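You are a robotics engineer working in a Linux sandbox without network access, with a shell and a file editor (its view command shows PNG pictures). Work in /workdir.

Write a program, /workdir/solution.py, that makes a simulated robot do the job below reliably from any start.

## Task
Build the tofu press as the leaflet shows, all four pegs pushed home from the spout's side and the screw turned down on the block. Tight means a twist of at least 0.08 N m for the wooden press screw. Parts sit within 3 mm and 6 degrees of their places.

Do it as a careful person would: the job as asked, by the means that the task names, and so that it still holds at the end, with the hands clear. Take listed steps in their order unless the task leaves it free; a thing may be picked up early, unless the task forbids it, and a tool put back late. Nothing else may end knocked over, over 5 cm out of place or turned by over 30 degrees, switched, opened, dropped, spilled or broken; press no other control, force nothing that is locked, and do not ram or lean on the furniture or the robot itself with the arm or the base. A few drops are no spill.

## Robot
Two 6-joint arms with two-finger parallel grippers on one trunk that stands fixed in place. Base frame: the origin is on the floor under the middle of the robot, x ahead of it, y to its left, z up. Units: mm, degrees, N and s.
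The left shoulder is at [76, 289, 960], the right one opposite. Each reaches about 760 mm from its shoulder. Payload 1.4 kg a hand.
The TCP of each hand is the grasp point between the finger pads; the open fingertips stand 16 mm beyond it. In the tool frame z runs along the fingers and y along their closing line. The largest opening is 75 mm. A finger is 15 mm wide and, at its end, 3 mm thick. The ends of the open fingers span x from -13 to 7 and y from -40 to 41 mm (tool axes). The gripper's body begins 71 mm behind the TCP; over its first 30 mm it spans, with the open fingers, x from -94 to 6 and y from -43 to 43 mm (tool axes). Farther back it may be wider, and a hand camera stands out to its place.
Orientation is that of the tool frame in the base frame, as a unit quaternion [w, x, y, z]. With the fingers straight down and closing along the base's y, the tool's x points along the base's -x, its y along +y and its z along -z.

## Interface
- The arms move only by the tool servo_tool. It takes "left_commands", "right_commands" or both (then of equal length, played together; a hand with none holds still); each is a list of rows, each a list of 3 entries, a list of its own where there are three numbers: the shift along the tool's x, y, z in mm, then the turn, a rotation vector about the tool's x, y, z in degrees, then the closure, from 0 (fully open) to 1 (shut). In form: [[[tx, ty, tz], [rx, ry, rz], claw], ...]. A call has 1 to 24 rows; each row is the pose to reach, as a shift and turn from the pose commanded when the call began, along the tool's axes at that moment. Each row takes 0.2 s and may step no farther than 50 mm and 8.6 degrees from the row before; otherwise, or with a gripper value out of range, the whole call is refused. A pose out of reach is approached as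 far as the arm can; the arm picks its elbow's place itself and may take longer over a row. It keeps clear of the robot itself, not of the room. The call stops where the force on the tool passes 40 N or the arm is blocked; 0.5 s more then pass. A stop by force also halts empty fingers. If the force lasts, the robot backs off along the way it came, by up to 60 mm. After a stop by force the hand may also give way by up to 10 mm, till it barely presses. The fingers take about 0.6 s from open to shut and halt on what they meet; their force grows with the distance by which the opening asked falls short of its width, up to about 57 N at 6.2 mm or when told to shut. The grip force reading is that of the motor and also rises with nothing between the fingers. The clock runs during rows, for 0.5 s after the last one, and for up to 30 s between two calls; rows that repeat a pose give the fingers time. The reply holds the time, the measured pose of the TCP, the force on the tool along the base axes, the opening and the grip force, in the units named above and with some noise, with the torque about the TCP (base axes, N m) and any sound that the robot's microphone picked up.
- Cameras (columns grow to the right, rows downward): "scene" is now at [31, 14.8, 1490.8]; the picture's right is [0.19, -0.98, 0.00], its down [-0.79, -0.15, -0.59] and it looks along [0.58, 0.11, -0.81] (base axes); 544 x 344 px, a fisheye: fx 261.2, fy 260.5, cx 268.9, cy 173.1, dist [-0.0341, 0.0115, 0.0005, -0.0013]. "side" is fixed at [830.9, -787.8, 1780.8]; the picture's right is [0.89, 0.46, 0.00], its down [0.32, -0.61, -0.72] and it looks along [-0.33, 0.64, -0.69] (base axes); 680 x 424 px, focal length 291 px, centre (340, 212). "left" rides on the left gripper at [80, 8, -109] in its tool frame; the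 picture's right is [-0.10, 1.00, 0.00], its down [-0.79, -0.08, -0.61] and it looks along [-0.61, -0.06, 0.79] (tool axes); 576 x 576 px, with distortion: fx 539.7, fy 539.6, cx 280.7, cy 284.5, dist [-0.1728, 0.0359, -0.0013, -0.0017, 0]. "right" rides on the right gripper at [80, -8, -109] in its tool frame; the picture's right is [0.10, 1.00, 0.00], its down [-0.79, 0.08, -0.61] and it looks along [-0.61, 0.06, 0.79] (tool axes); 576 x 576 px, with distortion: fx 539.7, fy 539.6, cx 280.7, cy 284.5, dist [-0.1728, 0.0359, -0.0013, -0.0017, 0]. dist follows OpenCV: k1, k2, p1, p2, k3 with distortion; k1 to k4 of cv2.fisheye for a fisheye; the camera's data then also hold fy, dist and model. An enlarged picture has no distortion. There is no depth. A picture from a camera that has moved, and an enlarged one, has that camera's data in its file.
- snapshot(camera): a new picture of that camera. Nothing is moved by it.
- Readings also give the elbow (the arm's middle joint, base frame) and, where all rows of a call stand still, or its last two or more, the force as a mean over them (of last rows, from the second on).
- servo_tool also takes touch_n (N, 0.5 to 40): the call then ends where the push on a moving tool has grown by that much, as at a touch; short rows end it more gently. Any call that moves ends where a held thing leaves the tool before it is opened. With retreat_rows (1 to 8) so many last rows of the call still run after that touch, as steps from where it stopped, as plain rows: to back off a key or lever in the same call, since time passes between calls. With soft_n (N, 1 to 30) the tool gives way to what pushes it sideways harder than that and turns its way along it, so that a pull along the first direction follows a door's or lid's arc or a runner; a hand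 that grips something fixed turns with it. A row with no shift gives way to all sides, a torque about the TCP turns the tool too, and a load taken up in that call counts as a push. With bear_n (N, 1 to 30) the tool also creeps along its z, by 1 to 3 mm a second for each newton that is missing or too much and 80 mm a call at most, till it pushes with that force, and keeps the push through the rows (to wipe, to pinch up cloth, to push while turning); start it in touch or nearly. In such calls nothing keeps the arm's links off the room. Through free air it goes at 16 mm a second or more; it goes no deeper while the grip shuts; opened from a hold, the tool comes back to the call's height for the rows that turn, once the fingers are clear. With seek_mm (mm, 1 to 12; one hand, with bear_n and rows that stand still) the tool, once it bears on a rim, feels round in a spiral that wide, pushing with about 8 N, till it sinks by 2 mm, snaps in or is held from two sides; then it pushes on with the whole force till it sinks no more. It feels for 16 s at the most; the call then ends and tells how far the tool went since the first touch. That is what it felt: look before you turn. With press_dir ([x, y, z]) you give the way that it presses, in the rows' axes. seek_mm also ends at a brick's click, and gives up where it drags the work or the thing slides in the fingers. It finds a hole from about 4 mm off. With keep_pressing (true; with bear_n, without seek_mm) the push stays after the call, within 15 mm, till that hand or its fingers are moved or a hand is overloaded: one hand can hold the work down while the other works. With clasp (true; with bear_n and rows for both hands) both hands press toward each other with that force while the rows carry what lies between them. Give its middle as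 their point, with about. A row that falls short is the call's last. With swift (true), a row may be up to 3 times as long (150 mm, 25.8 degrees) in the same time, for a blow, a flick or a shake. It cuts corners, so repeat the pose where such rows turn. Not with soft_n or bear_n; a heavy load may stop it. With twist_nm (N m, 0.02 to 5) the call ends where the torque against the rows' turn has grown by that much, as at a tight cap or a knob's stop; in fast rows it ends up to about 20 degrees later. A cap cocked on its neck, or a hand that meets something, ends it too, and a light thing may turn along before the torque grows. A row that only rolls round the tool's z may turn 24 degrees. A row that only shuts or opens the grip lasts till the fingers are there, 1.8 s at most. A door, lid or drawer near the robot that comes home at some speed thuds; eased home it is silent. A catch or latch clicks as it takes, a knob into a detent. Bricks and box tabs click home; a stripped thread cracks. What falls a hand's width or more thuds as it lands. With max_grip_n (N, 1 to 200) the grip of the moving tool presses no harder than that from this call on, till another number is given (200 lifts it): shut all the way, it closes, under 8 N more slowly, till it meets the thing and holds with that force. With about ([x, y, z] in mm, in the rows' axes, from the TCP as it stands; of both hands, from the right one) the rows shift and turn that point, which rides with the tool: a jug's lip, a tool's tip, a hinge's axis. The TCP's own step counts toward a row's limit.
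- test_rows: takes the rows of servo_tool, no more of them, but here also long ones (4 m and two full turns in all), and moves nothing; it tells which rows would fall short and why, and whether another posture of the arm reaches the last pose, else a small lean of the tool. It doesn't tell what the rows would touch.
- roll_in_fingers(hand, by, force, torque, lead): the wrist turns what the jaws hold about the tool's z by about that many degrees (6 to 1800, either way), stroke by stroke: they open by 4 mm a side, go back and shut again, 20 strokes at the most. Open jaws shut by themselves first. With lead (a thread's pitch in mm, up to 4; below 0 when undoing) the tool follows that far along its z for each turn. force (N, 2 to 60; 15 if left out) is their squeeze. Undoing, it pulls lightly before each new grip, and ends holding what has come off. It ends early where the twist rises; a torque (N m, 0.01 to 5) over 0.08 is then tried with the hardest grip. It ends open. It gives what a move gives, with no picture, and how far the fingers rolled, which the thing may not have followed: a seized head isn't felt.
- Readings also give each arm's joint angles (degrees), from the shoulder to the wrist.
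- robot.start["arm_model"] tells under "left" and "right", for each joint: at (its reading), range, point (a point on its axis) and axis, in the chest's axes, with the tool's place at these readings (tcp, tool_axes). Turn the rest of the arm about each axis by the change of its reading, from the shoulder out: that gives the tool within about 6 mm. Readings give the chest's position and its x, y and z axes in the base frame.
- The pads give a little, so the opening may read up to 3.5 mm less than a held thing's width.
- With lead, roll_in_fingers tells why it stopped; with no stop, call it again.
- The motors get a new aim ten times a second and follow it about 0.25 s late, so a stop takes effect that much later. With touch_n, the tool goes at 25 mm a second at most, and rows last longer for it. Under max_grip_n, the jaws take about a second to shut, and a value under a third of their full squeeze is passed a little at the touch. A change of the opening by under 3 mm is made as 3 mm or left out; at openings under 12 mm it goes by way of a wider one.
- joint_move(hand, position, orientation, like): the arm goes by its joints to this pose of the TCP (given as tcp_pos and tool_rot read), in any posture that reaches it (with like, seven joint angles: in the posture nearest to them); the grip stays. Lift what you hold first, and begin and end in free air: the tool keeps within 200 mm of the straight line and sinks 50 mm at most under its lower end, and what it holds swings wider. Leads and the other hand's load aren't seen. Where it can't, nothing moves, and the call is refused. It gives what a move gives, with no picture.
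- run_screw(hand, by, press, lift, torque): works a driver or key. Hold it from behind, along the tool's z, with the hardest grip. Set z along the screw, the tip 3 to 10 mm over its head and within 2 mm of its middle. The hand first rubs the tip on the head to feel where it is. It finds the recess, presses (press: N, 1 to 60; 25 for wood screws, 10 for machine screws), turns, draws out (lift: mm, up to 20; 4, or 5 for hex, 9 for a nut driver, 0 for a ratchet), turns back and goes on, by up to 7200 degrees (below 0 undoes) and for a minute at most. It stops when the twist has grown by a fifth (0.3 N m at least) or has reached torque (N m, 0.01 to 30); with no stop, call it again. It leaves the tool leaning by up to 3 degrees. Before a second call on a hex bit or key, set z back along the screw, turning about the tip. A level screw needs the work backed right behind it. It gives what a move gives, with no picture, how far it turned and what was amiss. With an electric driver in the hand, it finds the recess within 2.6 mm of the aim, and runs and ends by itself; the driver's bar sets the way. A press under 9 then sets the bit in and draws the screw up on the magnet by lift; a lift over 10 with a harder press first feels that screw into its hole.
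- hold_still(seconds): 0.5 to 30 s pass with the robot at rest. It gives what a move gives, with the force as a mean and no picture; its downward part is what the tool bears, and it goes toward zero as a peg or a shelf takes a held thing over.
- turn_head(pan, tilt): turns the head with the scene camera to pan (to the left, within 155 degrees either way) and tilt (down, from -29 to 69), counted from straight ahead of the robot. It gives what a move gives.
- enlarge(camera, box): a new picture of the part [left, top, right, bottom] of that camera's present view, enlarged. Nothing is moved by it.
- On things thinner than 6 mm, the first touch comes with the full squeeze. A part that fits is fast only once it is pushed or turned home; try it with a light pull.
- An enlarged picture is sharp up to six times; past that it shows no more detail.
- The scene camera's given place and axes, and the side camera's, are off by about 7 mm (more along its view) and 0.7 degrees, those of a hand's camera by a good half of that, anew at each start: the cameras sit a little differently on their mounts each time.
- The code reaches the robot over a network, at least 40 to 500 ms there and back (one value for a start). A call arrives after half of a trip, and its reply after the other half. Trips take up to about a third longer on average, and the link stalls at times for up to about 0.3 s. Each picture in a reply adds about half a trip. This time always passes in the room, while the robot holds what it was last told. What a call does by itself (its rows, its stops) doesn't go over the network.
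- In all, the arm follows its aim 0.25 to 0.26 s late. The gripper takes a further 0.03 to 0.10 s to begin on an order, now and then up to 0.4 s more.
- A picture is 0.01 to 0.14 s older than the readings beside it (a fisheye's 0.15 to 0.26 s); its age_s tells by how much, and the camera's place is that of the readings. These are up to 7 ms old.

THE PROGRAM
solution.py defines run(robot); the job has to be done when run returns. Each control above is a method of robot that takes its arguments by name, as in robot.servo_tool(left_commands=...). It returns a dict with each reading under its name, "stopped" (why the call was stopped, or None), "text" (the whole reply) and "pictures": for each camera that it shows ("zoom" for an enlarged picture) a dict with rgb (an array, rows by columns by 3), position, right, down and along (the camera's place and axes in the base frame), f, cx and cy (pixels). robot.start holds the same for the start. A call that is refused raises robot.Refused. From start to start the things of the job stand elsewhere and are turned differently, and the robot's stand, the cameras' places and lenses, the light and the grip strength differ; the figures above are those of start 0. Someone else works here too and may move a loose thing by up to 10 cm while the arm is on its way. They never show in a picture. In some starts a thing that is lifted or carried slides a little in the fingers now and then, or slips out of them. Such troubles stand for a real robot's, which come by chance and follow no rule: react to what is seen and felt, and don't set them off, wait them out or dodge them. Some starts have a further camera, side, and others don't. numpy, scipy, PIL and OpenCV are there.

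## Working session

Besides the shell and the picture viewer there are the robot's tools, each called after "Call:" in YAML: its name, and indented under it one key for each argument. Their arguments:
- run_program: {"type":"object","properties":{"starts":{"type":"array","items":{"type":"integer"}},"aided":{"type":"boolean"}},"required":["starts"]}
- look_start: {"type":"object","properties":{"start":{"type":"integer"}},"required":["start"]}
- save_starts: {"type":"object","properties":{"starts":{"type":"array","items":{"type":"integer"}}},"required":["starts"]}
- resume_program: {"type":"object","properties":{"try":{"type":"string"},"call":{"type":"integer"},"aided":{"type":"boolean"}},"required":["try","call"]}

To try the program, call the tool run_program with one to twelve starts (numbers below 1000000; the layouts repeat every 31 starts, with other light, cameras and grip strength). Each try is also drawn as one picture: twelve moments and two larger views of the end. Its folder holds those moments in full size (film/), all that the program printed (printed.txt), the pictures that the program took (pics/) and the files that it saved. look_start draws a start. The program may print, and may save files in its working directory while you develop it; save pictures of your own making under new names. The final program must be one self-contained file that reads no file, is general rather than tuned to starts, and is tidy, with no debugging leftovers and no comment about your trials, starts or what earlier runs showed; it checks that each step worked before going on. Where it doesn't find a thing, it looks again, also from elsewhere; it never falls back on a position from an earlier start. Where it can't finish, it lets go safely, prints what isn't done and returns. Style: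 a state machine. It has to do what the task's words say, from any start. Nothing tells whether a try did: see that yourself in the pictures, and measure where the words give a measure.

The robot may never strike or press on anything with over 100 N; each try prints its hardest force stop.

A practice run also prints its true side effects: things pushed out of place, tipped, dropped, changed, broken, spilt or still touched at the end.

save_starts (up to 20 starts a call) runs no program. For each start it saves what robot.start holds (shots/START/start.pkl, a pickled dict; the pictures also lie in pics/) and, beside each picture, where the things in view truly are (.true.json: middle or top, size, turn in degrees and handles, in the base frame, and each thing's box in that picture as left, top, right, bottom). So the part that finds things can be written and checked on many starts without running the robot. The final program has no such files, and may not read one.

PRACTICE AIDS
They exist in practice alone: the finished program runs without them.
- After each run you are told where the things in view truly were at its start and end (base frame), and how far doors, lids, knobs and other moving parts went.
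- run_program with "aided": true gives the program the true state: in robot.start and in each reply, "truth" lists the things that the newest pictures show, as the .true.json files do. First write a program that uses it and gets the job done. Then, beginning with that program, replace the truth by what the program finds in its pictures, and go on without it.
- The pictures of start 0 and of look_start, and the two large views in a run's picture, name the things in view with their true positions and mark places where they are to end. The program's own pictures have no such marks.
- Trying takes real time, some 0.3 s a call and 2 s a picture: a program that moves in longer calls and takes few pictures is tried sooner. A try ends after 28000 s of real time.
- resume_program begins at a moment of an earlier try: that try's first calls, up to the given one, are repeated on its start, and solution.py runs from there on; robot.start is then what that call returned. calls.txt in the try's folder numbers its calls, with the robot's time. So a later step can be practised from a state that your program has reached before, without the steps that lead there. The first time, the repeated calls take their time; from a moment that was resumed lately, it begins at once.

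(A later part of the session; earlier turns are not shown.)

```bash
cd /workdir; cat src/60_plan.py
```

```text
# ---------------------------------------------------------------- the leaflet's steps

class Step:
    """One part's place in the press, and how it gets there.

    It enters so many mm (depth) before its seat. With a lean (degrees toward x and toward y), one corner goes
    in first, well inside the opening (inset), and is then led to the walls. Hosts are (earlier step, point):
    the place follows where those parts truly are at these points. Gates are depths at which it meets more edges.
    """

    def __init__(self, kind, at, depth, corner=(0, 0), lean=(0, 0), inset=(0, 0), hosts=(), gates=(), way=-EZ):
        self.kind, self.place, self.depth, self.way = KIND[kind], frame(at), depth, way
        self.corner, self.lean, self.inset, self.hosts, self.gates = vec(*corner), vec(*lean), vec(*inset), hosts, gates
        self.signs = list(itertools.product(*[BOTH if angle else (1,) for angle in lean]))
        self.turns = frames(np.zeros(3), about(2, np.arange(0, 360, 20))) if kind == "screw" else self.kind.turns
        self.tip, self.shorts = (vec(70, 0, 0), (0, 12, depth - 22)) if kind == "peg" else (vec(0, 0, 0), (0,))
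        self.tips = np.array([self.tip + np.append(self.corner * signs, 0) for signs in itertools.product(BOTH, BOTH)])

    def pose(self, left, signs=(1, 1), inset=0.0, lean=0.0):
        """The part's pose relative to its seat with so many mm left to go, and these shares of inset and lean."""
        toward_x, toward_y = lean * self.lean * signs
        T = turned(np.eye(4), (-toward_y, toward_x, 0), np.append(self.corner * signs, 0))
        return shifted(T, np.append(-inset * self.inset * signs, 0) - left * self.way)

    def hover(self, signs, height=4.0):
        return self.pose(self.depth + height, signs, 1, 1)

    def entry(self, signs):
        """The poses from the hover to where the part is caught in the opening."""
        if not self.lean.any():
            return [self.pose(self.depth - 6)]
        bite = max((self.corner * np.radians(self.lean))[self.lean > 0].min(), 2)
        return [self.pose(self.depth - bite - down, signs, inset, lean) for down, inset, lean in
                ((0, 1, 1), (2, -0.8, 1), (3, -0.8, 0.55), (4.5, -0.7, 0.15), (5.5, 0, 0))]


def leaflet():
    steps = [Step("long board", (x, 0, 18), 8, (6, 95), (14, 1.5), (3, 2.5)) for x in (GROOVE_X, -GROOVE_X)]
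    sides = steps[:2]
    steps += [Step("end board", (0, y, 26), 60, (70, 6), (0, 12), (0, 3), gates=(30,),
                   hosts=[(side, vec(side.place[0, 3], y, 70)) for side in sides]) for y in (-SLOT_Y, SLOT_Y)]
    steps += [Step(kind, (0, 0, z), 86 - z, (39, 64), (8, 5), (3, 3)) for kind, z in (("grate", 26), ("lid", 42))]
    steps += [Step("block", (0, 0, 92), 9, hosts=[(steps[-1], vec(0, 0, 96))])]
    posts = [Step("upright", (0, y, 18), 41, (10, 17), (10, 7), (3, 3)) for y in (SOCKET_Y, -SOCKET_Y)]
    steps += posts + [Step("peg", (-40.7, y, 43), 50, gates=(39, 19), way=EX) for y in (-SOCKET_Y, SOCKET_Y)]
    beam = Step("beam", (0, 0, 127), 49, (10.7, 136.7), (10, 0), (-3, 0),
                hosts=[(post, vec(0, post.place[1, 3], 176)) for post in posts])
    steps += [beam] + [Step("peg", (-41, post.place[1, 3], 154), 39, way=EX,
                            hosts=[(post, vec(0, post.place[1, 3], 154))]) for post in posts[::-1]]
    return steps + [Step("screw", (0, 0, 130.5), 18.5, hosts=[(beam, vec(0, 0, 149))])]


STEPS = leaflet()
BLOCK_STEP = next(step for step in STEPS if step.kind.name == "block")


# ---------------------------------------------------------------- choosing grips and ways

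Move = collections.namedtuple("Move", "cost arm part grip width start end signs short", defaults=[0])
Ends = collections.namedtuple("Ends", "costs routes twins")
DOWN, FINGERTIP = np.diag([-1.0, 1, -1]), vec(-4, 0, 16)


class Planner:
    """Finds an arm and a grip that suit both where a part lies and where it is to go."""
    STANDOFF, LIFT, ROOM, RAKE, PEEK = 42.0, 24.0, 18.0, 48.0, 34.0
    AWKWARD = 9.0

    def __init__(self, world):
        self.world, self.daring = world, 0

    def free(self, arm, poses, balls, bodies, enough=8.0):
        """For some tool poses, the distance of the wrist and of balls that ride with the tool from the bodies and the table."""
        centres = np.hstack([spheres[:, :3] @ T[:, :3, :3].transpose(0, 2, 1) + T[:, None, :3, 3]
                             for T, spheres in ((poses, balls), (arm.wrist(poses), WRIST_BALLS))])
        radii = np.append(balls[:, 3], WRIST_BALLS[:, 3])
        above = centres[..., 2] - self.world.table.pose[2, 3]
        before = np.polyval(self.world.edge, centres[..., 1]) - 20 - centres[..., 0]
        table = np.where(before > 0, np.hypot(before, np.maximum(above, 0)), above) - radii
        return np.minimum(table.min(1), self.world.clearance(centres, radii, bodies, enough))

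    def rate(self, arm, part, rest, routes, local, widths):
        """Drawback, by route, twin and grip, of holding a part at rest and along a route of poses."""
        poses = rest @ local
        stations = [poses, poses @ frame((0, 0, -self.STANDOFF))] + [T @ local for route in routes for T in route]
        stations = np.array(stations)
        q, room = arm.solve(stations)
        tilt = np.degrees(np.arccos(-np.clip(stations[..., 2, 2], -1, 1)))
        costs = 0.2 * np.maximum(18 - room, 0) + 0.04 * np.maximum(tilt - 45, 0) + 0.1 * np.maximum(q[..., 0] - 55, 0)
        costs[(room < 6.5 - 1.5 * self.daring) | (tilt > 85) | (q[..., 0] > 88)] = np.inf
        owners = np.repeat(np.arange(len(routes)), [len(route) for route in routes])
        alive = np.isfinite(costs[:2].max(0)) & np.any([np.isfinite(costs[2:][owners == k].max(0)) for k in range(len(routes))], 0)
        bodies = self.world.obstacles(part)
        for index, station in enumerate(stations):
            if index == 2:
                bodies = [body for body in bodies if part not in body.chain()]
            for width in np.unique(widths):
                chosen = alive & (widths == width) & np.isfinite(costs[index])
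                if chosen.any():
                    free = self.free(arm, station[chosen], hand_balls(width + 7 * (index < 2)), bodies)
                    costs[index][chosen] += np.where(free < 0.8 - 1.5 * self.daring, np.inf, 0.5 * np.maximum(5 - free, 0))
            if index < 2:
                alive &= np.isfinite(costs[index])
        costs[:, ~alive] = np.inf
        return np.array([np.vstack([costs[:2], costs[2:][owners == k]]).max(0) for k in range(len(routes))])

    def ends(self, part, rest, routes, turns, wanted=None):
        """For each arm and grip: the least drawback, and the route and twin that have it."""
        grips, widths, _ = part.kind.grips
        costs, choices = np.full((2, len(grips)), np.inf), np.zeros((2, len(grips), 2), int)
        for k, arm in enumerate(self.world.arms):
            chosen = np.arange(len(grips)) if wanted is None else np.flatnonzero(wanted[k])
            if len(chosen):
                rated = self.rate(arm, part, rest, routes, turns[:, None] @ grips[chosen], widths[chosen])
                flat = rated.reshape(-1, len(chosen))
                costs[k, chosen], choices[k, chosen] = flat.min(0), np.transpose(np.unravel_index(flat.argmin(0), rated.shape[:2]))
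        return Ends(costs, choices[..., 0], turns[choices[..., 1]])

    def resting(self, part, pose, wanted=None):
        return self.ends(part, pose, [[shifted(pose, self.LIFT * EZ)]], part.kind.turns, wanted)

    def seated(self, part, step, seat, wanted=None, short=0):
        routes = [[seat @ T for T in [step.hover(signs, 14)] + step.entry(signs)[::4]] for signs in step.signs]
        return self.ends(part, seat @ step.pose(short), routes, step.turns, wanted)

    def _best(self, part, first, last, end=np.eye(4), signs=(None,)):
        grips, widths, drawbacks = part.kind.grips
        total = first.costs + last.costs + drawbacks + part.grudges
        k, g = np.unravel_index(total.argmin(), total.shape)
        if np.isinf(total[k, g]):
            return None
        return Move(total[k, g], self.world.arms[k], part, grips[g], widths[g], first.twins[k, g],
                    end @ last.twins[k, g], signs[last.routes[k, g]])

    def direct(self, part, step, seat, first):
        """A move straight into a seat, if there is one. A peg may be left short of it, to be pushed home."""
        moves = {short: self._best(part, first, self.seated(part, step, seat, np.isfinite(first.costs), short), signs=step.signs)
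                 for short in step.shorts}
        moves = [move._replace(cost=move.cost + (short / 10) ** 2, short=short) for short, move in moves.items() if move]
        return min(moves, key=lambda move: move.cost, default=None)

    def _handiest(self, part, stations, openings, drawbacks):
        """Among columns of tool poses near a part, the one that an empty hand reaches best: the arm and the column."""
        bodies = self.world.obstacles(part)
        free = np.min([[self.free(arm, poses, hand_balls(opening), bodies) for poses, opening in zip(stations, openings)]
                       for arm in self.world.arms], 1)
        rooms = np.array([arm.solve(stations)[1].min(0) for arm in self.world.arms])
        costs = np.where((rooms > 5) & (free > 1), 0.2 * np.maximum(22 - rooms, 0) + np.maximum(6 - free, 0) + drawbacks, np.inf)
        if np.isinf(costs.min()):
            raise Trouble(f"the {part.name} is out of reach")
        k, column = np.unravel_index(costs.argmin(), costs.shape)
        return self.world.arms[k], column

    def poke(self, peg):
        """The arm, and the tool's pose in the frame of a peg's seat, whose shut fingertips push the peg home."""
        angles = np.array(list(itertools.product(range(-45, 46, 15), (-24, -12, 0, 12, 24), (50, 60, 70, 80))))
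        R = about(0, angles[:, 0]) @ about(2, angles[:, 1]) @ about(1, -angles[:, 2]) @ DOWN
        local = frames(-R @ FINGERTIP, R)
        stations = np.array([self.world.seat(peg.step) @ frame((-back, 0, 0)) @ local for back in (0, 26, 50)])
        arm, column = self._handiest(peg, stations, (0, self.PEEK, self.PEEK), np.abs(angles - (0, 0, 72)) @ (0.01, 0.05, 0.08))
        return arm, local[column]

    def viewpoint(self, part):
        """The arm, and a pose of its tool, from which the hand's camera sees a part from near by."""
        angles = np.array(list(itertools.product(range(-90, 91, 15), (-15, 0, 15, 30), (85, 120))))
        R = about(2, angles[:, 0]) @ about(1, -angles[:, 1]) @ DOWN
        poses = frames(part.middle - angles[:, 2:] * (R @ vec(-0.75, 0, 0.66)), R)
        arm, column = self._handiest(part, poses[None], [Arm.OPEN], self.world.rng.uniform(0, 2, len(poses)))
        return arm, poses[column]

    def spots(self, part, R, lane, margin):
        """Some free places at which a part could be laid in this attitude, the handiest first."""
        world, kind = self.world, part.kind
        spots = np.array([(x, y, 0.0) for x in range(260, 640, 12) for y in range(-700, 701, 12)])
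        reach = np.abs((kind.shape.corners - kind.centre) @ R.T).max(0)[:2] + margin
        grid = np.array([(x, y, 0) for x in np.linspace(-reach[0], reach[0], int(reach[0] / 5))
                         for y in np.linspace(-reach[1], reach[1], int(reach[1] / 5))])
        grid = grid[kind.shape.distance((grid + 3 * EZ - np.ptp(kind.shape.corners @ R[2]) / 2 * EZ) @ R + kind.centre) < margin + 2]
        spots = spots[[cv2.pointPolygonTest(world.top, (x, y), True) > reach.max() for x, y, _ in spots]]
        spots = spots[(spots[:, 1] + reach[1] < lane[0]) | (spots[:, 1] - reach[1] > lane[1]) | (spots[:, 0] - reach[0] > lane[2])]
        ranges = np.min([np.linalg.norm(spots[:, :2] - arm.root[:2], axis=1) for arm in world.arms], 0)
        noise = world.rng.uniform(0, 160, len(spots))
        spots = spots[np.argsort(np.abs(ranges - 360) + 0.3 * np.linalg.norm((spots - part.middle)[:, :2], axis=1) + noise)]
        spots[:, 2] = world.level(spots)
        spots = spots[np.ptp(world.level((spots[:, None] + grid).reshape(-1, 3)).reshape(len(spots), -1), axis=1) < 1]
        for height in (2.5, 12):
            if len(spots):
                spots = spots[world.clearance(spots[:, None] + grid + height * EZ, np.zeros(1), world.obstacles(part), 3) > 2]
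        return spots[np.unique(np.int32(np.linspace(0, 1, 16) ** 2 * (len(spots) - 1)))] if len(spots) else spots

    def stopover(self, part, onward, lane, first, limit=np.inf):
        """A move to a free place from which one of the onward grips can take the part, with less drawback than a limit."""
        wanted, found = np.isfinite(first.costs) | (onward + part.kind.grips[2] < limit), []
        attitudes = [R for R in part.kind.attitudes if part.kind.steady(R)]
        attitudes = attitudes[::len(attitudes) // 24 + 1]
        for margin in (15, 7):
            for spots in itertools.zip_longest(*[self.spots(part, R, lane, margin) for R in attitudes]):
                for pose in [part.kind.resting(R, spot) for R, spot in zip(attitudes, spots) if spot is not None]:
                    there = self.resting(part, pose, wanted)
                    move = self._best(part, first, there, pose)
                    later = (there.costs + onward + part.kind.grips[2] + part.grudges).min()
                    if move and later < limit:
                        found.append(move._replace(cost=move.cost + later))
                if len(found) > 5 and min(move.cost for move in found) < 8 + len(found) / 10:
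                    break
            if found:
                return min(found, key=lambda move: move.cost)
        return None

    def aside(self, move):
        """A move that lays a part down with the grip that holds it now."""
        grips = move.part.kind.grips[0]
        costs = np.full((2, len(grips)), np.inf)
        costs[self.world.arms.index(move.arm), (grips == move.grip).all((1, 2))] = 0
        first = Ends(costs, np.zeros(costs.shape, int), np.broadcast_to(np.eye(4), costs.shape + (4, 4)))
        return self.stopover(move.part, costs, self.lane(), first)

    @staticmethod
    def resent(move):
        """Make the grips that are like a failed one less welcome."""
        grips, widths, _ = move.part.kind.grips
        move.part.grudges = move.part.grudges + 2.5 * (widths == move.width) * (grips[:, :3, 2] @ move.grip[:3, 2] > 0.9)

    def rests(self, part):
        """The part as it lies; and a standing board rocked toward the robot, as the fingers will rock it."""
        T = part.world()
        if part.name not in ("long board", "end board") or T[2, 2] < 0.9 or part.parent is not self.world.table:
            return [T]
        axis = T[:3, 1] if part.name == "long board" else T[:3, 0]
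        return [T, turned(T, -9 * axis * np.sign(axis[1]), T[:3, 3] + 7 * EZ)]

    def starts(self, part):
        """How each grip could take a part from where it is."""
        for rest in self.rests(part):
            first = self.resting(part, rest)
            if np.isfinite(first.costs).any():
                break
        return first._replace(twins=inverse(part.world()) @ rest @ first.twins)

    def toward(self, parts, step, berth=None):
        """The next move that brings one of some like parts nearer to a step's place, and the step if that move completes it."""
        seat, firsts = self.world.seat(step, berth), {part: self.starts(part) for part in parts}
        parts = sorted((part for part in parts if np.isfinite(firsts[part].costs).any()), key=lambda part: part.middle[0])
        moves = [self.direct(part, step, seat, firsts[part]) for part in parts if berth is None]
        move = min(filter(None, moves), key=lambda move: move.cost + 0.02 * move.part.middle[0], default=None)
        if parts and (move is None or move.cost > self.AWKWARD):
            onward = np.min([self.seated(parts[0], step, seat, None, short).costs + (short / 10) ** 2 for short in step.shorts], 0)
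            for part in [move.part] if move else parts:
                detour = self.stopover(part, onward, self.lane(berth), firsts[part], move.cost - 2.5 if move else np.inf)
                if detour:
                    return detour, None
        return move, step

    def lane(self, berth=None):
        """What is to stay free for the base: from y to y, and up to which x."""
        x, y = np.array([T[:2, 3] for T in (self.world.base.world(), berth) if T is not None]).T
        return y.min() - 172, y.max() + 172, x.max() + 100

    def berth(self):
        """Where the base is to stand so that an arm reaches all of the press; None if it stands well."""
        world, now = self.world, self.world.base.world()

        def stretch(T):
            return min(length((T[:3, 3] - arm.root)[:2]) for arm in world.arms)

        poses = []
        for y in now[1, 3] + np.arange(-60, 61, 5):
            yaw = np.mean([heading(tray.world()[:3, 0]) for tray in world.trays])
            poses.append(frame((max(np.polyval(world.edge, y) + 100, 462), y, now[2, 3]), turn(yaw * EZ)))
        balls = world.base.kind.balls
        free = world.clearance(np.array([carry(T, balls[:, :3]) for T in poses]), balls[:, 3], world.trays)
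        costs = [5 * max(14 - room, 0) + 0.3 * abs(T[1, 3] - now[1, 3]) + max(stretch(T) - 470, 0) for T, room in zip(poses, free)]
        best = poses[np.argmin(costs)]
        leeway = 30 if world.holder(STEPS[0]) else 17
        good = max(abs(now[0, 3] - best[0, 3]), stretch(now) - max(stretch(best), 470), 1.5 * abs(gap(now, best)[1][2])) < leeway
        return None if good else best

    def blockers(self, berth):
        """Loose parts in the way of the base and of the hand that draws it, the nearest to the robot first."""
        world = self.world
        sweep = Shape("honey", add=[box((-170, 85), 155, (0, 60))])
        ghosts = [Fixture(sweep, world.table, inverse(world.table.pose) @ between(world.base.world(), berth, share))
                  for share in np.linspace(0, 1.08, 6)]
        loose = [part for part in world.known() if part.parent is world.table and part not in world.parts[:3]]
        return sorted((part for part in loose if world.clearance(carry(part.world(), part.kind.balls[:, :3])[None],
                                                                 part.kind.balls[:, 3], ghosts)[0] < 8),
                      key=lambda part: part.middle[0])

    def haul(self, berth):
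        base = self.world.base
        route = [between(base.world(), berth, share) for share in (0.5, 1)]
        first = self.ends(base, base.world(), [route + [berth @ frame((-35, 0, 0))]], base.kind.turns)
        return self._best(base, first, first, berth)

    def hook(self, part):
        """The arm and the tool's pose with which to rake a part nearer, and by how much."""
        world, T, best = self.world, part.world(), (0, None)
        if len(self.rests(part)) > 1 or np.isfinite(self.resting(part, T).costs).any():
            return None
        for arm, axis, tilt in itertools.product(world.arms, [a for a in range(3) if abs(T[2, a]) < 0.5], (25, 35, 45, 55)):
            toward = unit((arm.root - part.middle) * (1, 1, 0))
            inward = unit(T[:3, axis] * (1, 1, 0)) * np.sign(T[:3, axis] @ toward)
            offsets = carry(T, part.shape.corners) - part.middle
            edge = part.middle + inward * (offsets @ inward).min() + offsets[:, 2].max() * EZ
            R = turn(heading(-inward) * EZ) @ turn(-tilt * EY) @ DOWN
            pose = frame(edge - 5 * inward - R @ vec(7, 0, 16 - 11 / np.cos(np.radians(tilt))), R)
            ghost = np.array([carry(shifted(T, d * inward), part.kind.balls[:, :3]) for d in range(10, 111, 10)])
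            others = [body for body in world.obstacles(part) if body not in world.trays]
            inland = (ghost[..., 0] - np.polyval(world.edge, ghost[..., 1])).min(1) > 40
            pull = 10 * np.argmin(np.append(inland & (world.clearance(ghost, part.kind.balls[:, 3], others) > 9), False))
            room = arm.solve(np.array([pose, shifted(pose, 40 * EZ), shifted(pose, pull * inward)]))[1].min()
            free = self.free(arm, pose[None], hand_balls(self.RAKE), world.obstacles(part))[0]
            worth = (inward @ toward) * pull * (room > 8) * (free > -2) * (1 - tilt / 200 + min(free, 5) / 20)
            if worth > max(best[0], 15):
                best = worth, (arm, part, pose, (pull + 6) * inward)
        return best[1]

    def stroke(self, screw):
        """The grip from which the screw can be turned the farthest; the move's end is that turn in degrees."""
        grips, widths, drawbacks = screw.kind.grips
        sweeps, T, moves = np.arange(0, 151, 10), screw.world(), []
        for arm in self.world.arms:
            routes = [[turned(T, -sweep * EZ)] for sweep in sweeps]
            costs = np.maximum.accumulate(self.rate(arm, screw, T, routes, screw.kind.turns[:, None] @ grips, widths))
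            costs += drawbacks + screw.grudges + 1.5 * arm.parked - sweeps[:, None, None] / 18
            s, t, g = np.unravel_index(costs.argmin(), costs.shape)
            moves.append(Move(costs[s, t, g], arm, screw, grips[g], widths[g], screw.kind.turns[t], sweeps[s], None))
        move = min(moves, key=lambda move: move.cost)
        if np.isinf(move.cost) or move.end < 20:
            raise Trouble("the screw is out of reach")
        return move

    def opening(self, move, pose, slack=0.0):
        """The opening that leaves the fingers the most room at a tool pose; behind their tips they may do with less."""
        world, gaps = self.world, np.arange(3.0, 10.1)
        stations = np.array([pose @ frame((0, 0, -back)) for back in (0, 8, 16, 25)])
        bodies = world.obstacles(move.part) + [Fixture(move.part.shape, world.table, inverse(world.table.pose) @ pose @ inverse(move.grip))]
        hands = [hand_balls(move.width + 2 * g) for g in gaps]
        free = [self.free(move.arm, stations, balls - np.outer(balls[:, 2] < 8, (0, 0, 0, slack)), bodies, 12).min()
                for balls in hands]
        return min(move.width + 2 * gaps[np.argmax(free + 0.15 * gaps)], Arm.OPEN)

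    @staticmethod
    def brink(move):
        """How far back from its grip the tool is when the fingertips are just short of the part."""
        backs = np.arange(0, Planner.STANDOFF)
        tips = [vec(x, 0, 16 - back) for back in backs for x in (-5, 7)]
        return backs[np.flatnonzero(move.part.shape.distance(carry(move.grip, np.array(tips))) < 4).max() // 2] + 1

    def _raised(self, arm, q, height):
        """The posture with the tool higher, and drawn in as far as the arm needs."""
        T = shifted(arm.forward(q), height * EZ)
        inward = unit((arm.root - T[:3, 3]) * (1, 1, 0))
        postures, room = arm.solve(np.array([shifted(T, inward * d) for d in range(0, 200, 8)]))
        return postures[np.argmax(room > 4)] if height and room.max() > 4 else q

    def way(self, arm, goal, opening):
        """Postures (raised, maybe drawn back, raised over the goal, the goal) that lead there without touching anything."""
        first, later = (hand_balls(round(width)) for width in (arm.width, arm.width if arm.held else opening))
        if arm.held:
            first = later = np.vstack([first, np.c_[carry(arm.held.pose, arm.held.kind.balls[:, :3]), arm.held.kind.balls[:, 3]]])
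        bodies, heights = self.world.obstacles(arm.held), (0, 20, 45, 75, 110, 160, 220)

        def free(start, end, balls):
            return self.free(arm, arm.forward(np.array([start] + arm.spaced(start, [end], 18, 7))), balls, bodies, self.ROOM + 2)

        ups, costs = [[self._raised(arm, q, h) for h in heights] for q in (arm.q, goal)], []
        for q, raised, balls in zip((arm.q, goal), ups, (first, later)):
            rooms = [free(q, up, balls) for up in raised]
            costs.append([h + 60 * max(min(room[0], self.ROOM) - 2.5 - room.min(), 0) for h, room in zip(heights, rooms)])
        best, balls = (np.inf,), first if later is first else np.vstack([first, later])
        for i, j in sorted(itertools.product(range(len(heights)), repeat=2), key=lambda pair: costs[0][pair[0]] + costs[1][pair[1]]):
            if costs[0][i] + costs[1][j] >= best[0]:
                break
            room = free(ups[0][i], ups[1][j], balls).min()
            best = min(best, (costs[0][i] + costs[1][j] + 30 * max(self.ROOM - room, 0), i, j, room))
        a, b, room = ups[0][best[1]], ups[1][best[2]], best[3]
        corners = [a, b, goal]
        for back, share in itertools.product((10, 20, 32), (0.5, 0.85, 0.15)):
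            via = a + share * (b - a) - vec(0, back, 0, 0, 0, 0)
            if room < 10 and min(arm.linkage.room(via), arm.off_trunk(via)) > 3:
                detour = min(free(a, via, balls).min(), free(via, b, balls).min())
                if detour > room + 1:
                    room, corners = detour, [a, via, b, goal]
        return corners
```

```bash
cd /workdir; cat src/70_skills.py
```

```text
# ---------------------------------------------------------------- handling the parts

def wound(T, angle):
    """The screw's pose after a clockwise turn."""
    return shifted(turned(T, -angle * EZ), -angle * PITCH / 360 * EZ)


class Hands:
    """What the arms can do: go somewhere, take hold, fit a part, let go."""
    TIGHT_LAG = 2.2

    def __init__(self, world):
        self.world, self.planner = world, Planner(world)

    def travel(self, arm, goal, opening):
        """Go through free air to a posture, slowing down at each corner of the way; the fingers move once they are clear."""
        path, last = [], arm.q
        for k, corner in enumerate(self.planner.way(arm, goal, opening)):
            if np.abs(corner - last).max() > 0.1:
                count = int(1.25 * len(arm.spaced(last, [corner], 44, 7.6))) + 2
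                share = np.arange(1, count + 1) / count
                path += list(last + (corner - last) * (share - np.sin(2 * np.pi * share) / 4 / np.pi)[:, None])
            last = corner
            if k == 0 and not arm.held and abs(opening - arm.width) > 2:
                arm.follow(path)
                path, arm.claw = [], 1 - opening / arm.OPEN
        arm.follow(path)
        if arm.held:
            self.check_hold(arm)
            arm.held.shake([1.5, 0.1, 1.5, 0.2, 2.5, 0.2])

    def park(self, arm):
        if not arm.parked:
            self.travel(arm, arm.parking, arm.width)

    def clear(self, arm):
        """Let go of anything between the fingers, draw them back and park."""
        if not arm.parked:
            arm.ease()
            arm.held = None
            if arm.claw == 1 and arm.width > 3:
                arm.jaws(arm.width + 14)
            arm.glide([arm.pose @ frame((0, 0, -Planner.STANDOFF))], 8, free=False)
            self.park(arm)

    def go(self, arm, pose, opening=0.0):
        """Bring the tool to a pose, with the other arm out of the way."""
        goal, room = arm.solve(pose)
        if room < -3:
            raise Trouble(f"the {arm.name} arm does not reach")
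        for other in self.world.arms:
            if other is not arm:
                self.park(other)
        self.travel(arm, goal, opening)

    def check_hold(self, arm):
        if arm.width < arm.span - 2.5:
            raise Trouble(f"the {arm.held.name} has slipped out of the {arm.name} hand")

    def confirm(self, arm, part):
        """Look at a part with a hand; if that does not bear it out, or the base where it shows, with the head as well."""
        world = self.world
        scores = {world.base: 1, part: 0, **world.look(arm, watch=[part])}
        for body in dict.fromkeys([part, world.base]):
            if scores[body] < body.least and world.look(None, body.middle, watch=[body]).get(body, 0) < body.least:
                raise Trouble(f"the {body.name} is not where it was expected")
        return scores

    def take(self, move):
        """Put the open fingers around a part, as it is seen from near by, and shut them on it.

        Tells whether it did; it does not if the part turns out to lie otherwise than the plan had it.
        """
        arm, part = move.arm, move.part
        if part.parent is self.world.table:
            part.shake([1.5, 1.5, 0, 0, 0, 1.5])
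        offset, planned = move.start @ move.grip, carry(part.world(), part.kind.probes)

        def tool(back=0.0):
            return part.world() @ offset @ frame((0, 0, -back))

        opening, brink = self.planner.opening(move, tool(), 3.5), self.planner.brink(move)
        self.go(arm, tool(Planner.STANDOFF), opening)
        self.confirm(arm, part)
        if np.abs(carry(part.world(), part.kind.probes) - planned).max() > 9:
            return False
        arm.glide([tool(brink)], 5)
        self.confirm(arm, part)
        arm.settle(tool(brink), vec(3, 3, 3) - 1.8 * np.abs(tool()[:3, 1]), 3)
        for back in np.linspace(brink, 0, 2 + (opening < move.width + 15))[1:]:
            arm.glide([tool(back)], 6)
            short = length(gap(tool(back), arm.pose)[0])
            if short > np.clip(brink - back - 9, 6, 10):
                raise Trouble(f"the {arm.name} hand has met something on its way to the {part.name}")
        arm.settle(tool(0 if short < 6 else short + 1), 2.2, 2)
        arm.jaws(0)
        if not -5 < arm.width - move.width < 2.5:
            arm.jaws(opening)
            raise Trouble(f"the {arm.name} hand has missed the {part.name}")
        arm.span = arm.width
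        if part.parent is self.world.table and part is not self.world.base:
            seen = inverse(arm.pose) @ tool()
            pinched = frame(seen[:3, 3] * (1, 0, 1), turn(turn_of(seen) * EY))
            part.put(arm.pose @ pinched @ inverse(move.grip), [1.2, 0.25, max(short - 3, 1.2), 0.5, 2, 0.5], arm.hand, np.zeros(3))
            arm.held, part.origin = part, part.world()
        return True

    def lift(self, arm, height=Planner.LIFT):
        arm.load = arm.held.kind.weight
        arm.glide([shifted(arm.pose, height * EZ)], 6)
        self.check_hold(arm)
        self.confirm(arm, arm.held)

    def let_go(self, move):
        """Open the fingers and draw them back the way they point."""
        arm = move.arm
        arm.ease()
        arm.held = None
        arm.jaws(self.planner.opening(move, arm.pose))
        arm.glide([arm.pose @ frame((0, 0, -Planner.STANDOFF))], 8, free=False)

    def lay_down(self, move):
        arm, part = move.arm, move.part

        def tool(height):
            return shifted(move.end, height * EZ) @ inverse(part.pose)

        self.go(arm, tool(Planner.LIFT))
        self.confirm(arm, part)
        arm.glide([tool(5)], 6)
        arm.glide([tool(-2.5)], 2.5, free=False)
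        if (arm.pose - tool(0))[2, 3] > 8:
            raise Trouble(f"something lies where the {part.name} was to be laid")
        self.world.lay(part, part.world(), 2, 2)
        self.let_go(move)
        self.confirm(arm, part)

    def drag(self, move):
        """Slide the base, held by a socket, over the table."""
        arm, base = move.arm, self.world.base
        offset = inverse(arm.pose) @ base.world()
        for _ in range(3):
            shift, rot = gap(base.world(), move.end)
            if length(shift[:2]) < 15 and abs(rot[2]) < 7:
                break
            weight = BASE_WEIGHT + sum(part.kind.weight for part in self.world.parts if part.parent is base)
            arm.glide([move.end @ inverse(offset)], 9, push=(0.68 * weight * unit(shift * (1, 1, 0)), offset[:3, 3]), free=False)
            self.world.lay(base, arm.pose @ offset, 4, 3)
        self.let_go(move)
        self.confirm(arm, base)

    def rake(self, arm, part, pose, pull):
        """Hook the open fingers behind a part that is too far to be gripped, and draw it nearer."""
        def tool(height):
            return shifted(part.world() @ offset, height * EZ)

        offset = inverse(part.world()) @ pose
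        self.go(arm, tool(40), Planner.RAKE)
        self.confirm(arm, part)
        arm.glide([tool(24)], 5)
        arm.settle(tool(24), 2.0, 2)
        arm.glide([tool(0)], 6)
        start = arm.pose
        arm.glide([shifted(tool(0), pull)], 9, push=(0.8 * unit(pull), vec(0, 0, 12)), free=False)
        moved = (arm.pose[:3, 3] - start[:3, 3]) * (1, 1, 0)
        self.world.lay(part, shifted(part.world(), moved - 8 * unit(pull)), 5, 5)
        arm.glide([shifted(arm.pose, 4 * EZ - 6 * unit(pull)), shifted(arm.pose, 45 * EZ)], 8)
        self.confirm(arm, part)

    def push_home(self, peg):
        """Push a peg that is caught in its hole with the shut fingertips, ever harder, until its head is home."""
        world = self.world
        arm, local = self.planner.poke(peg)

        def tool(back):
            return world.seat(peg.step) @ frame((-back, 0, 0)) @ local

        def left():
            return -(inverse(world.seat(peg.step)) @ arm.pose @ inverse(local))[0, 3]

        self.go(arm, tool(world.left(peg) + 26), Planner.PEEK)
        self.confirm(arm, peg)
        arm.jaws(0)
        arm.glide([tool(world.left(peg) + 7)], 5)
        arm.settle(tool(world.left(peg) + 7), 2.0, 3, FINGERTIP[None])
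        for force in (1, 3, 6, 9):
            arm.glide([tool(-1.5)], 4, push=(force * world.seat(peg.step)[:3, 0], FINGERTIP), free=False)
            if left() < 0.8 and force > 1:
                break
        rest = np.clip(left(), 0, max(world.left(peg), 0))
        peg.put(world.seat(peg.step) @ peg.step.pose(rest) @ peg.twin, [1.5, 0.4, 0.4, 0.5, 0.5, 0.5], world.base)
        world.base.shake([1.5, 0.7, 0, 0, 0, 0.4])
        arm.glide([tool(rest + 26)], 6, free=False)
        arm.jaws(Planner.PEEK)
        self.confirm(arm, peg)

    def twist(self, move):
        """Turn the screw on by the wrist, in ever smaller steps as it nears the block. Tells whether it is tight.

        The wrist is a soft spring: once the screw stands, the tool lags behind its aim.
        """
        arm, screw, least = move.arm, move.part, self.TIGHT_LAG + 1
        grip, done, stands = inverse(screw.world()) @ arm.pose, 0.0, 0
        while stands < 2 and (stands or done < move.end - least):
            room = self.world.headroom() - done * PITCH / 360
            goal = done + (least if stands else max(min(25 * (room - 1.8), move.end - done), least))
            angles = np.linspace(done, goal, int((goal - done) / 15) + 2)[1:]
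            arm.glide([wound(screw.world(), angle) @ grip for angle in angles], 11, push=(-0.5 * EZ, np.zeros(3)), free=False,
                      twist_nm=0.6 if goal - done > 2 * least else 5)
            done = -gap(screw.world() @ grip, arm.pose)[1][2]
            stands = stands + 1 if goal - done > self.TIGHT_LAG else 0
        screw.put(wound(screw.world(), done), [0.5, 0.5, 0.15, 0.5, 0.5, 3], self.world.base)
        self.let_go(move)
        self.confirm(arm, screw)
        return stands > 0


class Fitting:
    """Brings a held part into its seat."""

    def __init__(self, hands, move, step):
        self.hands, self.world, self.move, self.step = hands, hands.world, move, step
        self.arm, self.part = move.arm, move.part
        self.signs, self.upset = move.signs, False

    def tool(self, relative):
        """The tool's pose that puts the part in a pose relative to its seat."""
        return self.world.seat(self.step) @ relative @ self.move.end @ inverse(self.part.pose)

    def relative(self):
        return inverse(self.world.seat(self.step)) @ self.part.world() @ inverse(self.move.end)

    def left(self):
        """How far the hindmost of the part's leading corners is from home."""
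        return ((self.step.tips - carry(self.relative(), self.step.tips)) @ self.step.way).max()

    def beside(self):
        """Whether the part is beside its way rather than in it."""
        return np.abs((carry(self.relative(), self.step.tips) - self.step.tips) * (1 - np.abs(self.step.way))).max() > 7

    def tips(self):
        """The part's leading corners in the tool's frame."""
        return carry(self.part.pose @ inverse(self.move.end), self.step.tips)

    def observe(self):
        """Look from two sides, and note whether a part that is to take this one has been upset."""
        scores = self.hands.confirm(self.arm, self.part)
        self.upset = any(scores.get(self.world.holder(host), 1) < 0.25 for host, _ in self.step.hosts)
        self.world.look(None, carry(self.arm.pose, self.tips().mean(0)))

    def align(self):
        step, arm = self.step, self.arm
        within = 1.6 + 1.2 * np.abs(step.way)
        arm.glide([self.tool(step.hover(self.signs))], 4)
        self.observe()
        arm.settle(self.tool(step.hover(self.signs)), within, 4, self.tips())

    def enter(self):
        self.arm.glide([self.tool(pose) for pose in self.step.entry(self.signs)], 2.5, free=False)

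    def press(self, poses, force, pace=5.0):
        way = self.world.seat(self.step)[:3, :3] @ self.step.way
        self.arm.glide([self.tool(pose) for pose in poses], pace, push=(force * way, self.tips().mean(0)), free=False)
        self.hands.check_hold(self.arm)

    def wiggle(self, left, size):
        """Poses that circle and rock about the part's way."""
        first, second = np.roll(np.abs(self.step.way), 1), np.roll(np.abs(self.step.way), 2)
        reach = max(self.step.corner.max(), 25)
        return [shifted(turned(self.step.pose(left), 40 * size / reach * np.sin(2 * angle) * self.step.way, self.step.tip),
                        size * (np.cos(angle) * first + np.sin(angle) * second))
                for angle in np.linspace(0, 2 * np.pi, 9)] + [self.step.pose(left)]

    def peck(self, gate):
        """Set the part down lightly on a gate's edges, a little to one side and the other, until it passes."""
        for offset in ((0, 0, 0), (1.4, 0.4, 0), (-1.4, -0.4, 0)):
            offset = offset + self.world.rng.normal(0, 0.5, 3) * (1, 0.6, 0)
            self.press([shifted(self.step.pose(gate + up), offset) for up in (3, 2.5, -6)], 0, 3)
            if self.left() < gate - 4:
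                break

    def descend(self):
        """Go on in stages; where the part sticks, peck or wiggle and push harder. Tells whether it got home."""
        step, end = self.step, self.move.short
        stalls, stage, best = 0, 9, self.left()
        for _ in range(20):
            before = self.left()
            gate = max([gate for gate in step.gates if gate < before + 4], default=-np.inf)
            goal = max(before - stage, end - 1, gate - 6)
            if not stalls:
                self.press([step.pose(goal)], 1.0 * (goal < end))
            elif self.part.name == "end board" and before < gate + 3:
                self.peck(gate)
            else:
                self.press(self.wiggle(max(before - 3, end - 1), 1.5 + min(stalls, 3)), 0.6 + stalls, 3)
            free = best - self.left() > (2.5 if stalls else max(0.6 * (before - goal), 2.5))
            stalls, stage, best = 0 if free else stalls + 1, 18 if free and not stalls else 9, min(best, self.left())
            if stalls % 2 or self.left() < end + 3:
                self.part.shake([0.5, 0.1, 0.5, 0.3, 1, 0.3])
                self.world.base.shake([0.4, 0.4, 0, 0, 0, 0.15])
                self.observe()
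                if self.beside() or self.left() < end + 2.4 + 0.3 * stalls:
                    return not self.beside()
                best = max(best, self.left() - 1)
            if stalls >= (3 if self.upset or best > step.depth - 3 else 5):
                break
        return self.part.name == "peg" and self.left() < step.shorts[-1] + 4

    def withdraw(self):
        back = max(self.step.depth + 3 - self.left(), 0)
        start = self.relative() if self.beside() else self.step.pose(self.left())
        self.arm.glide([self.tool(shifted(start, -back * self.step.way))], 5, free=False)

    def attempt(self):
        """One try from the hover; the part is drawn back out unless it got home."""
        home = False
        self.align()
        try:
            self.enter()
            home = self.descend()
        finally:
            if not home:
                self.withdraw()
        return home

    def run(self):
        self.hands.go(self.arm, self.tool(self.step.hover(self.signs, 14)))
        self.hands.confirm(self.arm, self.part)
        if not any(self.attempt() for _ in range(4) if not self.upset):
            raise Trouble(f"the {self.part.name} does not go in")
        home = self.world.seat(self.step) @ self.step.pose(max(self.left(), 0) * (self.part.name == "peg")) @ self.move.end
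        self.part.put(between(self.part.world(), home, 0.7), [0.6, 0.6, 0.8, 0.5, 0.5, 0.5], self.world.base)
        self.part.step, self.part.twin, self.part.grudges = self.step, self.move.end, 0.0
        self.hands.let_go(self.move)
        self.hands.confirm(self.arm, self.part)
```

```bash
cd /workdir; cat g8.py; cat sv2.py; cat src/x_dev.py; cat rp.py
```

```text
# a logged survey again, against the truth
from rp import *
import lg,sys,time
from sv1 import NAMES
old=Survey._tried
def tried(s,part,a,c,p=False):
    t=time.time(); r=old(s,part,a,c,p)
    print('  ',part.name,len(a),'%.0fs'%(time.time()-t),' '.join('%.2f/%d'%(w,ar) for w,ar,T,_ in sorted(r,key=lambda e:-e[0])[:6])); return r
Survey._tried=tried
d='runs/'+sys.argv[1]; r=Rep(d); ims=[]
for n in map(int,sys.argv[2:]):
    w=loads(open(d+'/ck/s%04d.pkl'%n,'rb').read(),r)
    tiles=[lg.pic(r.L[k][2]['pictures']['zoom']) for k in range(n-3,n+1)]
    t=time.time(); w.study(tiles); print(n,'%.0fs'%(time.time()-t)); sv=Survey(w,tiles)
    truth={t['name']+str(i):t for k in range(n-3,n+1) for i,t in enumerate(r.L[k][2].get('truth',[]))}.values()
    b=[x for x in truth if 'base' in x['name']][0]; off=np.array(b['centre'])-w.base.middle
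    for p in w.parts[3:]:
        if not p.known: print('MISSING',p.name); continue
        c=min([x for x in truth if NAMES[p.name] in x['name']],key=lambda x:length(x['centre']-off-p.middle)); e=c['centre']-off-p.middle
        if length(e)>7 or np.abs(p.world()[2,:3]).max()<.99: print(p.name,'%.2f'%sv.worth(p,[q for q in w.known() if q is not p]),e,'up',p.world()[2,:3]*100,'tilt',c['tilt'])
    ims.append(overlay(sv.picture,w.known())[:,150:1400])
lg.sheet(ims,1,'m')
# first surveys of the logged runs: what is tried for the trays, and the errors of the parts
import pickle,sys,lg,time,devprog,glob,os
from devprog import *
from multiprocessing import Pool
from sv1 import R,NAMES
if not os.path.exists('sv2.pkl'):
    D=pickle.load(open('sv.pkl','rb'))
    for d in sorted(glob.glob('runs/01[3-7]_start*')):
        s=d.split('start')[1]
        if s in D or not os.path.exists(d+'/ck/s0008.pkl'): continue
        f=open(d+'/log.pkl','rb'); D[s]=(d,[pickle.load(f) for _ in range(9)])
    pickle.dump(D,open('sv2.pkl','wb'))
D=pickle.load(open('sv2.pkl','rb'))
import sv1; sv1.D=D
old=Survey._tried; NOTE=[]
def tried(s,part,a,c):
    r=old(s,part,a,c)
    if 'tray' in part.name: NOTE.append(part.name[0]+' '+' '.join('%.2f/%d@%d,%d'%(w,ar/100,*T[:2,3]) for w,ar,T in sorted(r,key=lambda e:-e[0])))
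    return r
Survey._tried=tried
def one(s):
    NOTE.clear(); o=sv1.one(s); return o+(' || '+' | '.join(NOTE) if os.environ.get('V') else '')
if __name__=='__main__':
    with Pool(2) as P:
        for o in P.imap(one,sys.argv[1:] or list(D)): print(o,flush=True)


# ================================================================ development only
import pickle, time, os, io, traceback
np.set_printoptions(precision=1, suppress=True, linewidth=200)
_JQ = [cv2.IMWRITE_JPEG_QUALITY, 97, cv2.IMWRITE_JPEG_SAMPLING_FACTOR, cv2.IMWRITE_JPEG_SAMPLING_FACTOR_444]
def _table():
    t = {k: v for k, v in globals().items() if isinstance(v, (type, Shape, Step)) and k[0] != '_'}
    for n in ('KINDS', 'STEPS', 'FINGERS'):
        for i, v in enumerate(globals()[n]): t[(n, i)] = v
    return t
_T = _table(); _I = {id(v): k for k, v in _T.items()}
def dumps(obj, robot):
    f = io.BytesIO(); p = pickle.Pickler(f, 4)
    p.persistent_id = lambda o: 'robot' if o is robot else _I.get(id(o))
    p.dump(obj); return f.getvalue()
def loads(data, robot):
    u = pickle.Unpickler(io.BytesIO(data)); u.persistent_load = lambda k: robot if k == 'robot' else _T[k]
    o = u.load(); w = o[0] if isinstance(o, tuple) else getattr(o, 'world', o); w.__dict__.setdefault('changed', False)
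    for a in w.arms:
        if len(a.limbs) < 3: a.limbs.append(Fixture(WRIST, a.stand, inverse(a.stand.pose) @ a.wrist(a.pose))); a.covers.append(a.limbs[-1])
    return o
class Logged:
    def __init__(s, robot, n=0):
        s._r = robot; s.Refused = robot.Refused; s.start = robot.start; s.n = n; s.clock = 0; s.truth = None
        s._f = open('log.pkl', 'wb'); s.txt = open('dev.txt', 'w'); s._put('start', {}, robot.start)
        os.makedirs('ov', exist_ok=True); os.makedirs('ck', exist_ok=True)
    def _put(s, name, kw, r):
        d = {k: v for k, v in r.items() if k != 'pictures'}; s.last = r; s.clock = r.get('clock', s.clock); d['n'] = s.n
        d['pictures'] = {k: dict({a: b for a, b in c.items() if a != 'rgb'}, jpg=cv2.imencode('.jpg', c['rgb'], _JQ)[1]) for k, c in r.get('pictures', {}).items()}
        pickle.dump((name, kw, d, 0), s._f); s._f.flush()
    def say(s, *a): print('%4d %6.1f' % (s.n, s.clock), *a, file=s.txt, flush=True)
    def __getattr__(s, name):
        def call(**kw):
            try: r = getattr(s._r, name)(**kw)
            except s.Refused as e: s.say('REFUSED', name, e); raise
            s.n += 1; s._put(name, kw, r)
            if r.get('stopped'): s.say('STOPPED', r['stopped'])
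            t = r.get('text', '')
            for line in t.split('\n'):
                if any(k in line.lower() for k in ('thud', 'click', 'crack', 'sound', 'heard')): s.say('SOUND', line[:200])
            return r
        return call
def overlay(picture, bodies, covers=(), text=''):
    im = np.clip(picture.rgb, 0, 255); im = (255 * (np.clip(im / np.percentile(im, 99), 0, 1)) ** 0.8).astype(np.uint8)
    m = Marks(picture, list(bodies), covers)
    if len(m.point):
        o, w = picture.edges_near(m, 4); q = (w * np.exp(-0.5 * (o / 1.3) ** 2)).max(1)
        for p, k in zip(m.pixel, q):
            cv2.circle(im, (int(p[0] * 16), int(p[1] * 16)), 14, (0, 255, 0) if k > .35 else (255, 0, 255), -1, cv2.LINE_AA, 4)
    cv2.putText(im, text, (3, 16), 0, .6, (0, 0, 0), 3); cv2.putText(im, text, (3, 16), 0, .6, (255, 255, 0), 1)
    return im
def _wrap(cls, name):
    def deco(f):
        old = getattr(cls, name); setattr(cls, name, lambda s, *a, **k: f(old, s, *a, **k))
    return deco
def _rel(f):
    T = f.relative(); return 'rel %s %s tips %s' % (T[:3, 3], turn_of(T), carry(T, f.step.tip + np.append(f.step.corner * f.signs, 0)) - f.step.tip - np.append(f.step.corner * f.signs, 0))
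def instrument():
    @_wrap(World, 'picture')
    def _(old, w, *a, **k):
        w.robot.pic = old(w, *a, **k); return w.robot.pic
    @_wrap(World, '_fitted')
    def _(old, w, *a, **k):
        fit = old(w, *a, **k); w.robot.fits.append(fit); return fit
    @_wrap(World, 'look')
    def _(old, w, arm=None, *a, **k):
        r = w.robot; r.fits = []; open('ck/l%04d.pkl' % (r.n + 1), 'wb').write(dumps((w, arm, a, k), r)); t = time.process_time()
        before = {p: p.pose for p in w.known()}; hand = arm and arm.pose
        v = old(w, arm, *a, **k); t = time.process_time() - t; sc = {}
        for f in r.fits:
            for b in f.count:
                if f.count[b] >= 10: sc[b] = f.scores()[b]
        moved = ' '.join('%s%s%s' % (p.name[:5], *gap(before[p], p.pose)) for p in before if np.abs(carry(before[p], p.shape.corners) - carry(p.pose, p.shape.corners)).max() > 1.5)
        r.say('  look', arm.name if arm else 'head', '%.1fs' % t, ' '.join('%s%s%d' % (getattr(b, 'name', 'F').replace(' board', '').replace(' tray', '')[:5], ':' if v.get(b, 1) > getattr(b, 'least', 0) else '!', 100 * x) for b, x in sc.items()), 'hand %s%s' % gap(hand, arm.pose) if arm else '', '|', moved)
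        covers = [c for o in w.arms for c in o.covers if o is not arm]
        im = overlay(r.pic, w.known() + (arm.fingers if arm else []), covers, '%d %s' % (r.n, r.job.state))
        cv2.imwrite('ov/%04d.jpg' % r.n, im[:, :, ::-1]); return v
    @_wrap(World, 'study')
    def _(old, w, tiles):
        r = w.robot; open('ck/s%04d.pkl' % r.n, 'wb').write(dumps(w, r)); before = {p: p.middle for p in w.known()}; t = time.process_time()
        old(w, tiles); t = time.process_time() - t
        r.say('  survey %.0fs missing' % t, [p.name for p in w.parts if not p.known], 'moved', [(p.name, p.middle - before[p]) for p in before if length(p.middle - before[p]) > 3])
        cv2.imwrite('ov/%04d_s.jpg' % r.n, overlay(Survey(w, tiles).picture, w.known(), [c for a in w.arms for c in a.covers])[:, :, ::-1])
    @_wrap(Arm, 'follow')
    def _(old, a, path, push=None, free=True, **k):
        if not len(path): return
        try: old(a, path, push, free, **k)
        finally: a.world.robot.say('    move', a.name[0], len(path), 'err %s %s' % gap(a.forward(path[-1]), a.pose), 'push %s' % push[0] if push else '', 'bias', a.bias, 'F', vec(*a.world.robot.last.get(a.name + '_force', ())), 'Tz %s' % a.world.robot.last.get(a.name + '_ft_torque', [0] * 3)[2] if a.world.robot.job.state in ('tighten', 'wind') else '', 'w', a.width)
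    @_wrap(Arm, 'jaws')
    def _(old, a, *x, **k):
        p = a.pose; old(a, *x, **k); a.world.robot.say('  jaws', x, '->', a.width, 'hand %s%s' % gap(p, a.pose))
    for name in ('align', 'enter', 'press', 'observe', 'withdraw'):
        @_wrap(Fitting, name)
        def _(old, f, *a, name=name, **k):
            out = old(f, *a, **k); f.world.robot.say('  ' + name.upper(), _rel(f)); return out
    @_wrap(Job, 'advance')
    def _(old, job):
        r = job.world.robot; open('ck/j%04d_%s.pkl' % (r.n, job.state), 'wb').write(dumps(job, r)); r.say(job.state.upper()); was, n = job.state, job.troubles
        old(job); m = job.move
        if was in ('inspect', 'wind', 'tighten'):
            w = job.world; sc = w.holder(STEPS[-1])
            r.say('STATE', 'pegs', vec(*[w.left(p) for p in w.parts if p.name == 'peg' and p.step]), 'room %.1f' % w.headroom() if sc else '', 'tight', job.tight)
        if job.troubles > n: r.say('TROUBLE')
        if was == 'choose' and job.state == 'fetch':
            T = m.part.world() @ m.start @ m.grip
            r.say('PLAN', m.part.name, m.arm.name, 'cost %.1f w%d' % (m.cost, m.width), T[:3, 3], T[:3, 2], 'step', STEPS.index(job.step) if job.step in STEPS else None, m.signs, m.short)
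        if was == 'tighten' and m:
            S = inverse(job.world.base.world()) @ m.part.world(); r.say('STROKE', m.arm.name, 'w%d sweep %d' % (m.width, m.end), S[:3, 3], turn_of(S))
        if was == 'fit' and job.troubles == n:
            r.say('SEATED', m.part.name, *gap(job.world.base.world() @ job.step.place @ m.end, m.part.world()))
    for name in [n for n, f in vars(Job).items() if callable(f) and n not in ('advance', 'run', '__init__', 'proud', 'chosen', 'report')]:
        @_wrap(Job, name)
        def _(old, job):
            try: return old(job)
            except (ValueError, IndexError, cv2.error): job.world.robot.say('TROUBLE: BUG', traceback.format_exc()); raise
    old_init = Trouble.__init__
    def init(s, *a): old_init(s, *a); _LOG[0].say('TROUBLE:', *a)
    Trouble.__init__ = init
_LOG = []
STOP = lambda job: False
AFTER = lambda job: None
RESUME = None
def run(robot):
    instrument()
    if RESUME:
        import glob
        key = robot.start.get('clock')
        path = RESUME if isinstance(RESUME, str) else min(RESUME.items(), key=lambda kv: abs(kv[0] - key))[1]
        r = Logged(robot, int(os.path.basename(path)[1:5])); job = loads(open(path, 'rb').read(), r)
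    else:
        r = Logged(robot); job = Job(r)
    _LOG.append(r); r.job = job
    try:
        while job.state and not STOP(job): job.advance()
        job.report(); AFTER(job)
    except Exception:
        r.say(traceback.format_exc()); print(traceback.format_exc()[-400:])
    print('steps', sum(p.step is not None for p in job.world.parts), 'troubles', job.troubles, 'calls', r.n, 'clock', r.clock, 'cpu %.0f' % time.process_time())
# replay helper: rp.load(dir, n) -> world, arm, args, kwargs, with a robot that hands out the logged pictures
import devprog, pickle, glob
from devprog import *
import lg
class Rep:
    class Refused(Exception): pass
    def __init__(s,d):
        s.L={e[2]['n']:e for e in lg.load(d)}; s.n=0
        st=min(s.L); s.start=dict(s.L[st][2])
    def enlarge(s,**k):
        s.n+=1; return dict(pictures=dict(zoom=lg.pic(s.L[s.n][2]['pictures']['zoom'])))
_R={}
def look_at(d,n):
    r=_R.setdefault(d,None) or Rep(d); _R[d]=r; r.n=n-1
    return loads(open('%s/ck/l%04d.pkl'%(d,n),'rb').read(),r)
def job_at(d,n):
    r=_R.setdefault(d,None) or Rep(d); _R[d]=r; r.n=n
    return loads(open(sorted(glob.glob('%s/ck/j%04d_*.pkl'%(d,n)))[0],'rb').read(),r)
```

```bash
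cd /workdir; ls runs | tr '\n' ' '; echo; grep -l "slipped" runs/*/dev.txt | while read f; do echo $f; grep -h "slipped" $f | cut -c1-100; tail -2 $(dirname $f)/printed.txt | cut -c1-150; done
```

```text
002_start0 003_start0 004_start0 004_start4 005_start1 005_start10 005_start11 005_start13 005_start15 005_start16 005_start3 005_start4 005_start6 005_start7 005_start8 005_start9 006_start13 007_start1 007_start3 007_start4 007_start6 007_start8 007_start9 008_start1 008_start4 008_start6 008_start8 009_start1 009_start4 010_start1 010_start11 010_start13 010_start4 010_start6 010_start8 011_start1 011_start11 011_start13 012_start0 013_start1 013_start11 013_start13 014_start1 014_start11 014_start13 014_start8 015_start1 015_start13 015_start3 015_start8 016_start3 016_start32 016_start33 016_start35 016_start36 016_start37 016_start38 016_start39 016_start40 016_start41 016_start43 016_start45 017_start33 017_start34 017_start36 017_start38 017_start39 017_start42 017_start44 017_start46 017_start47 017_start48 017_start49 017_start50 
```

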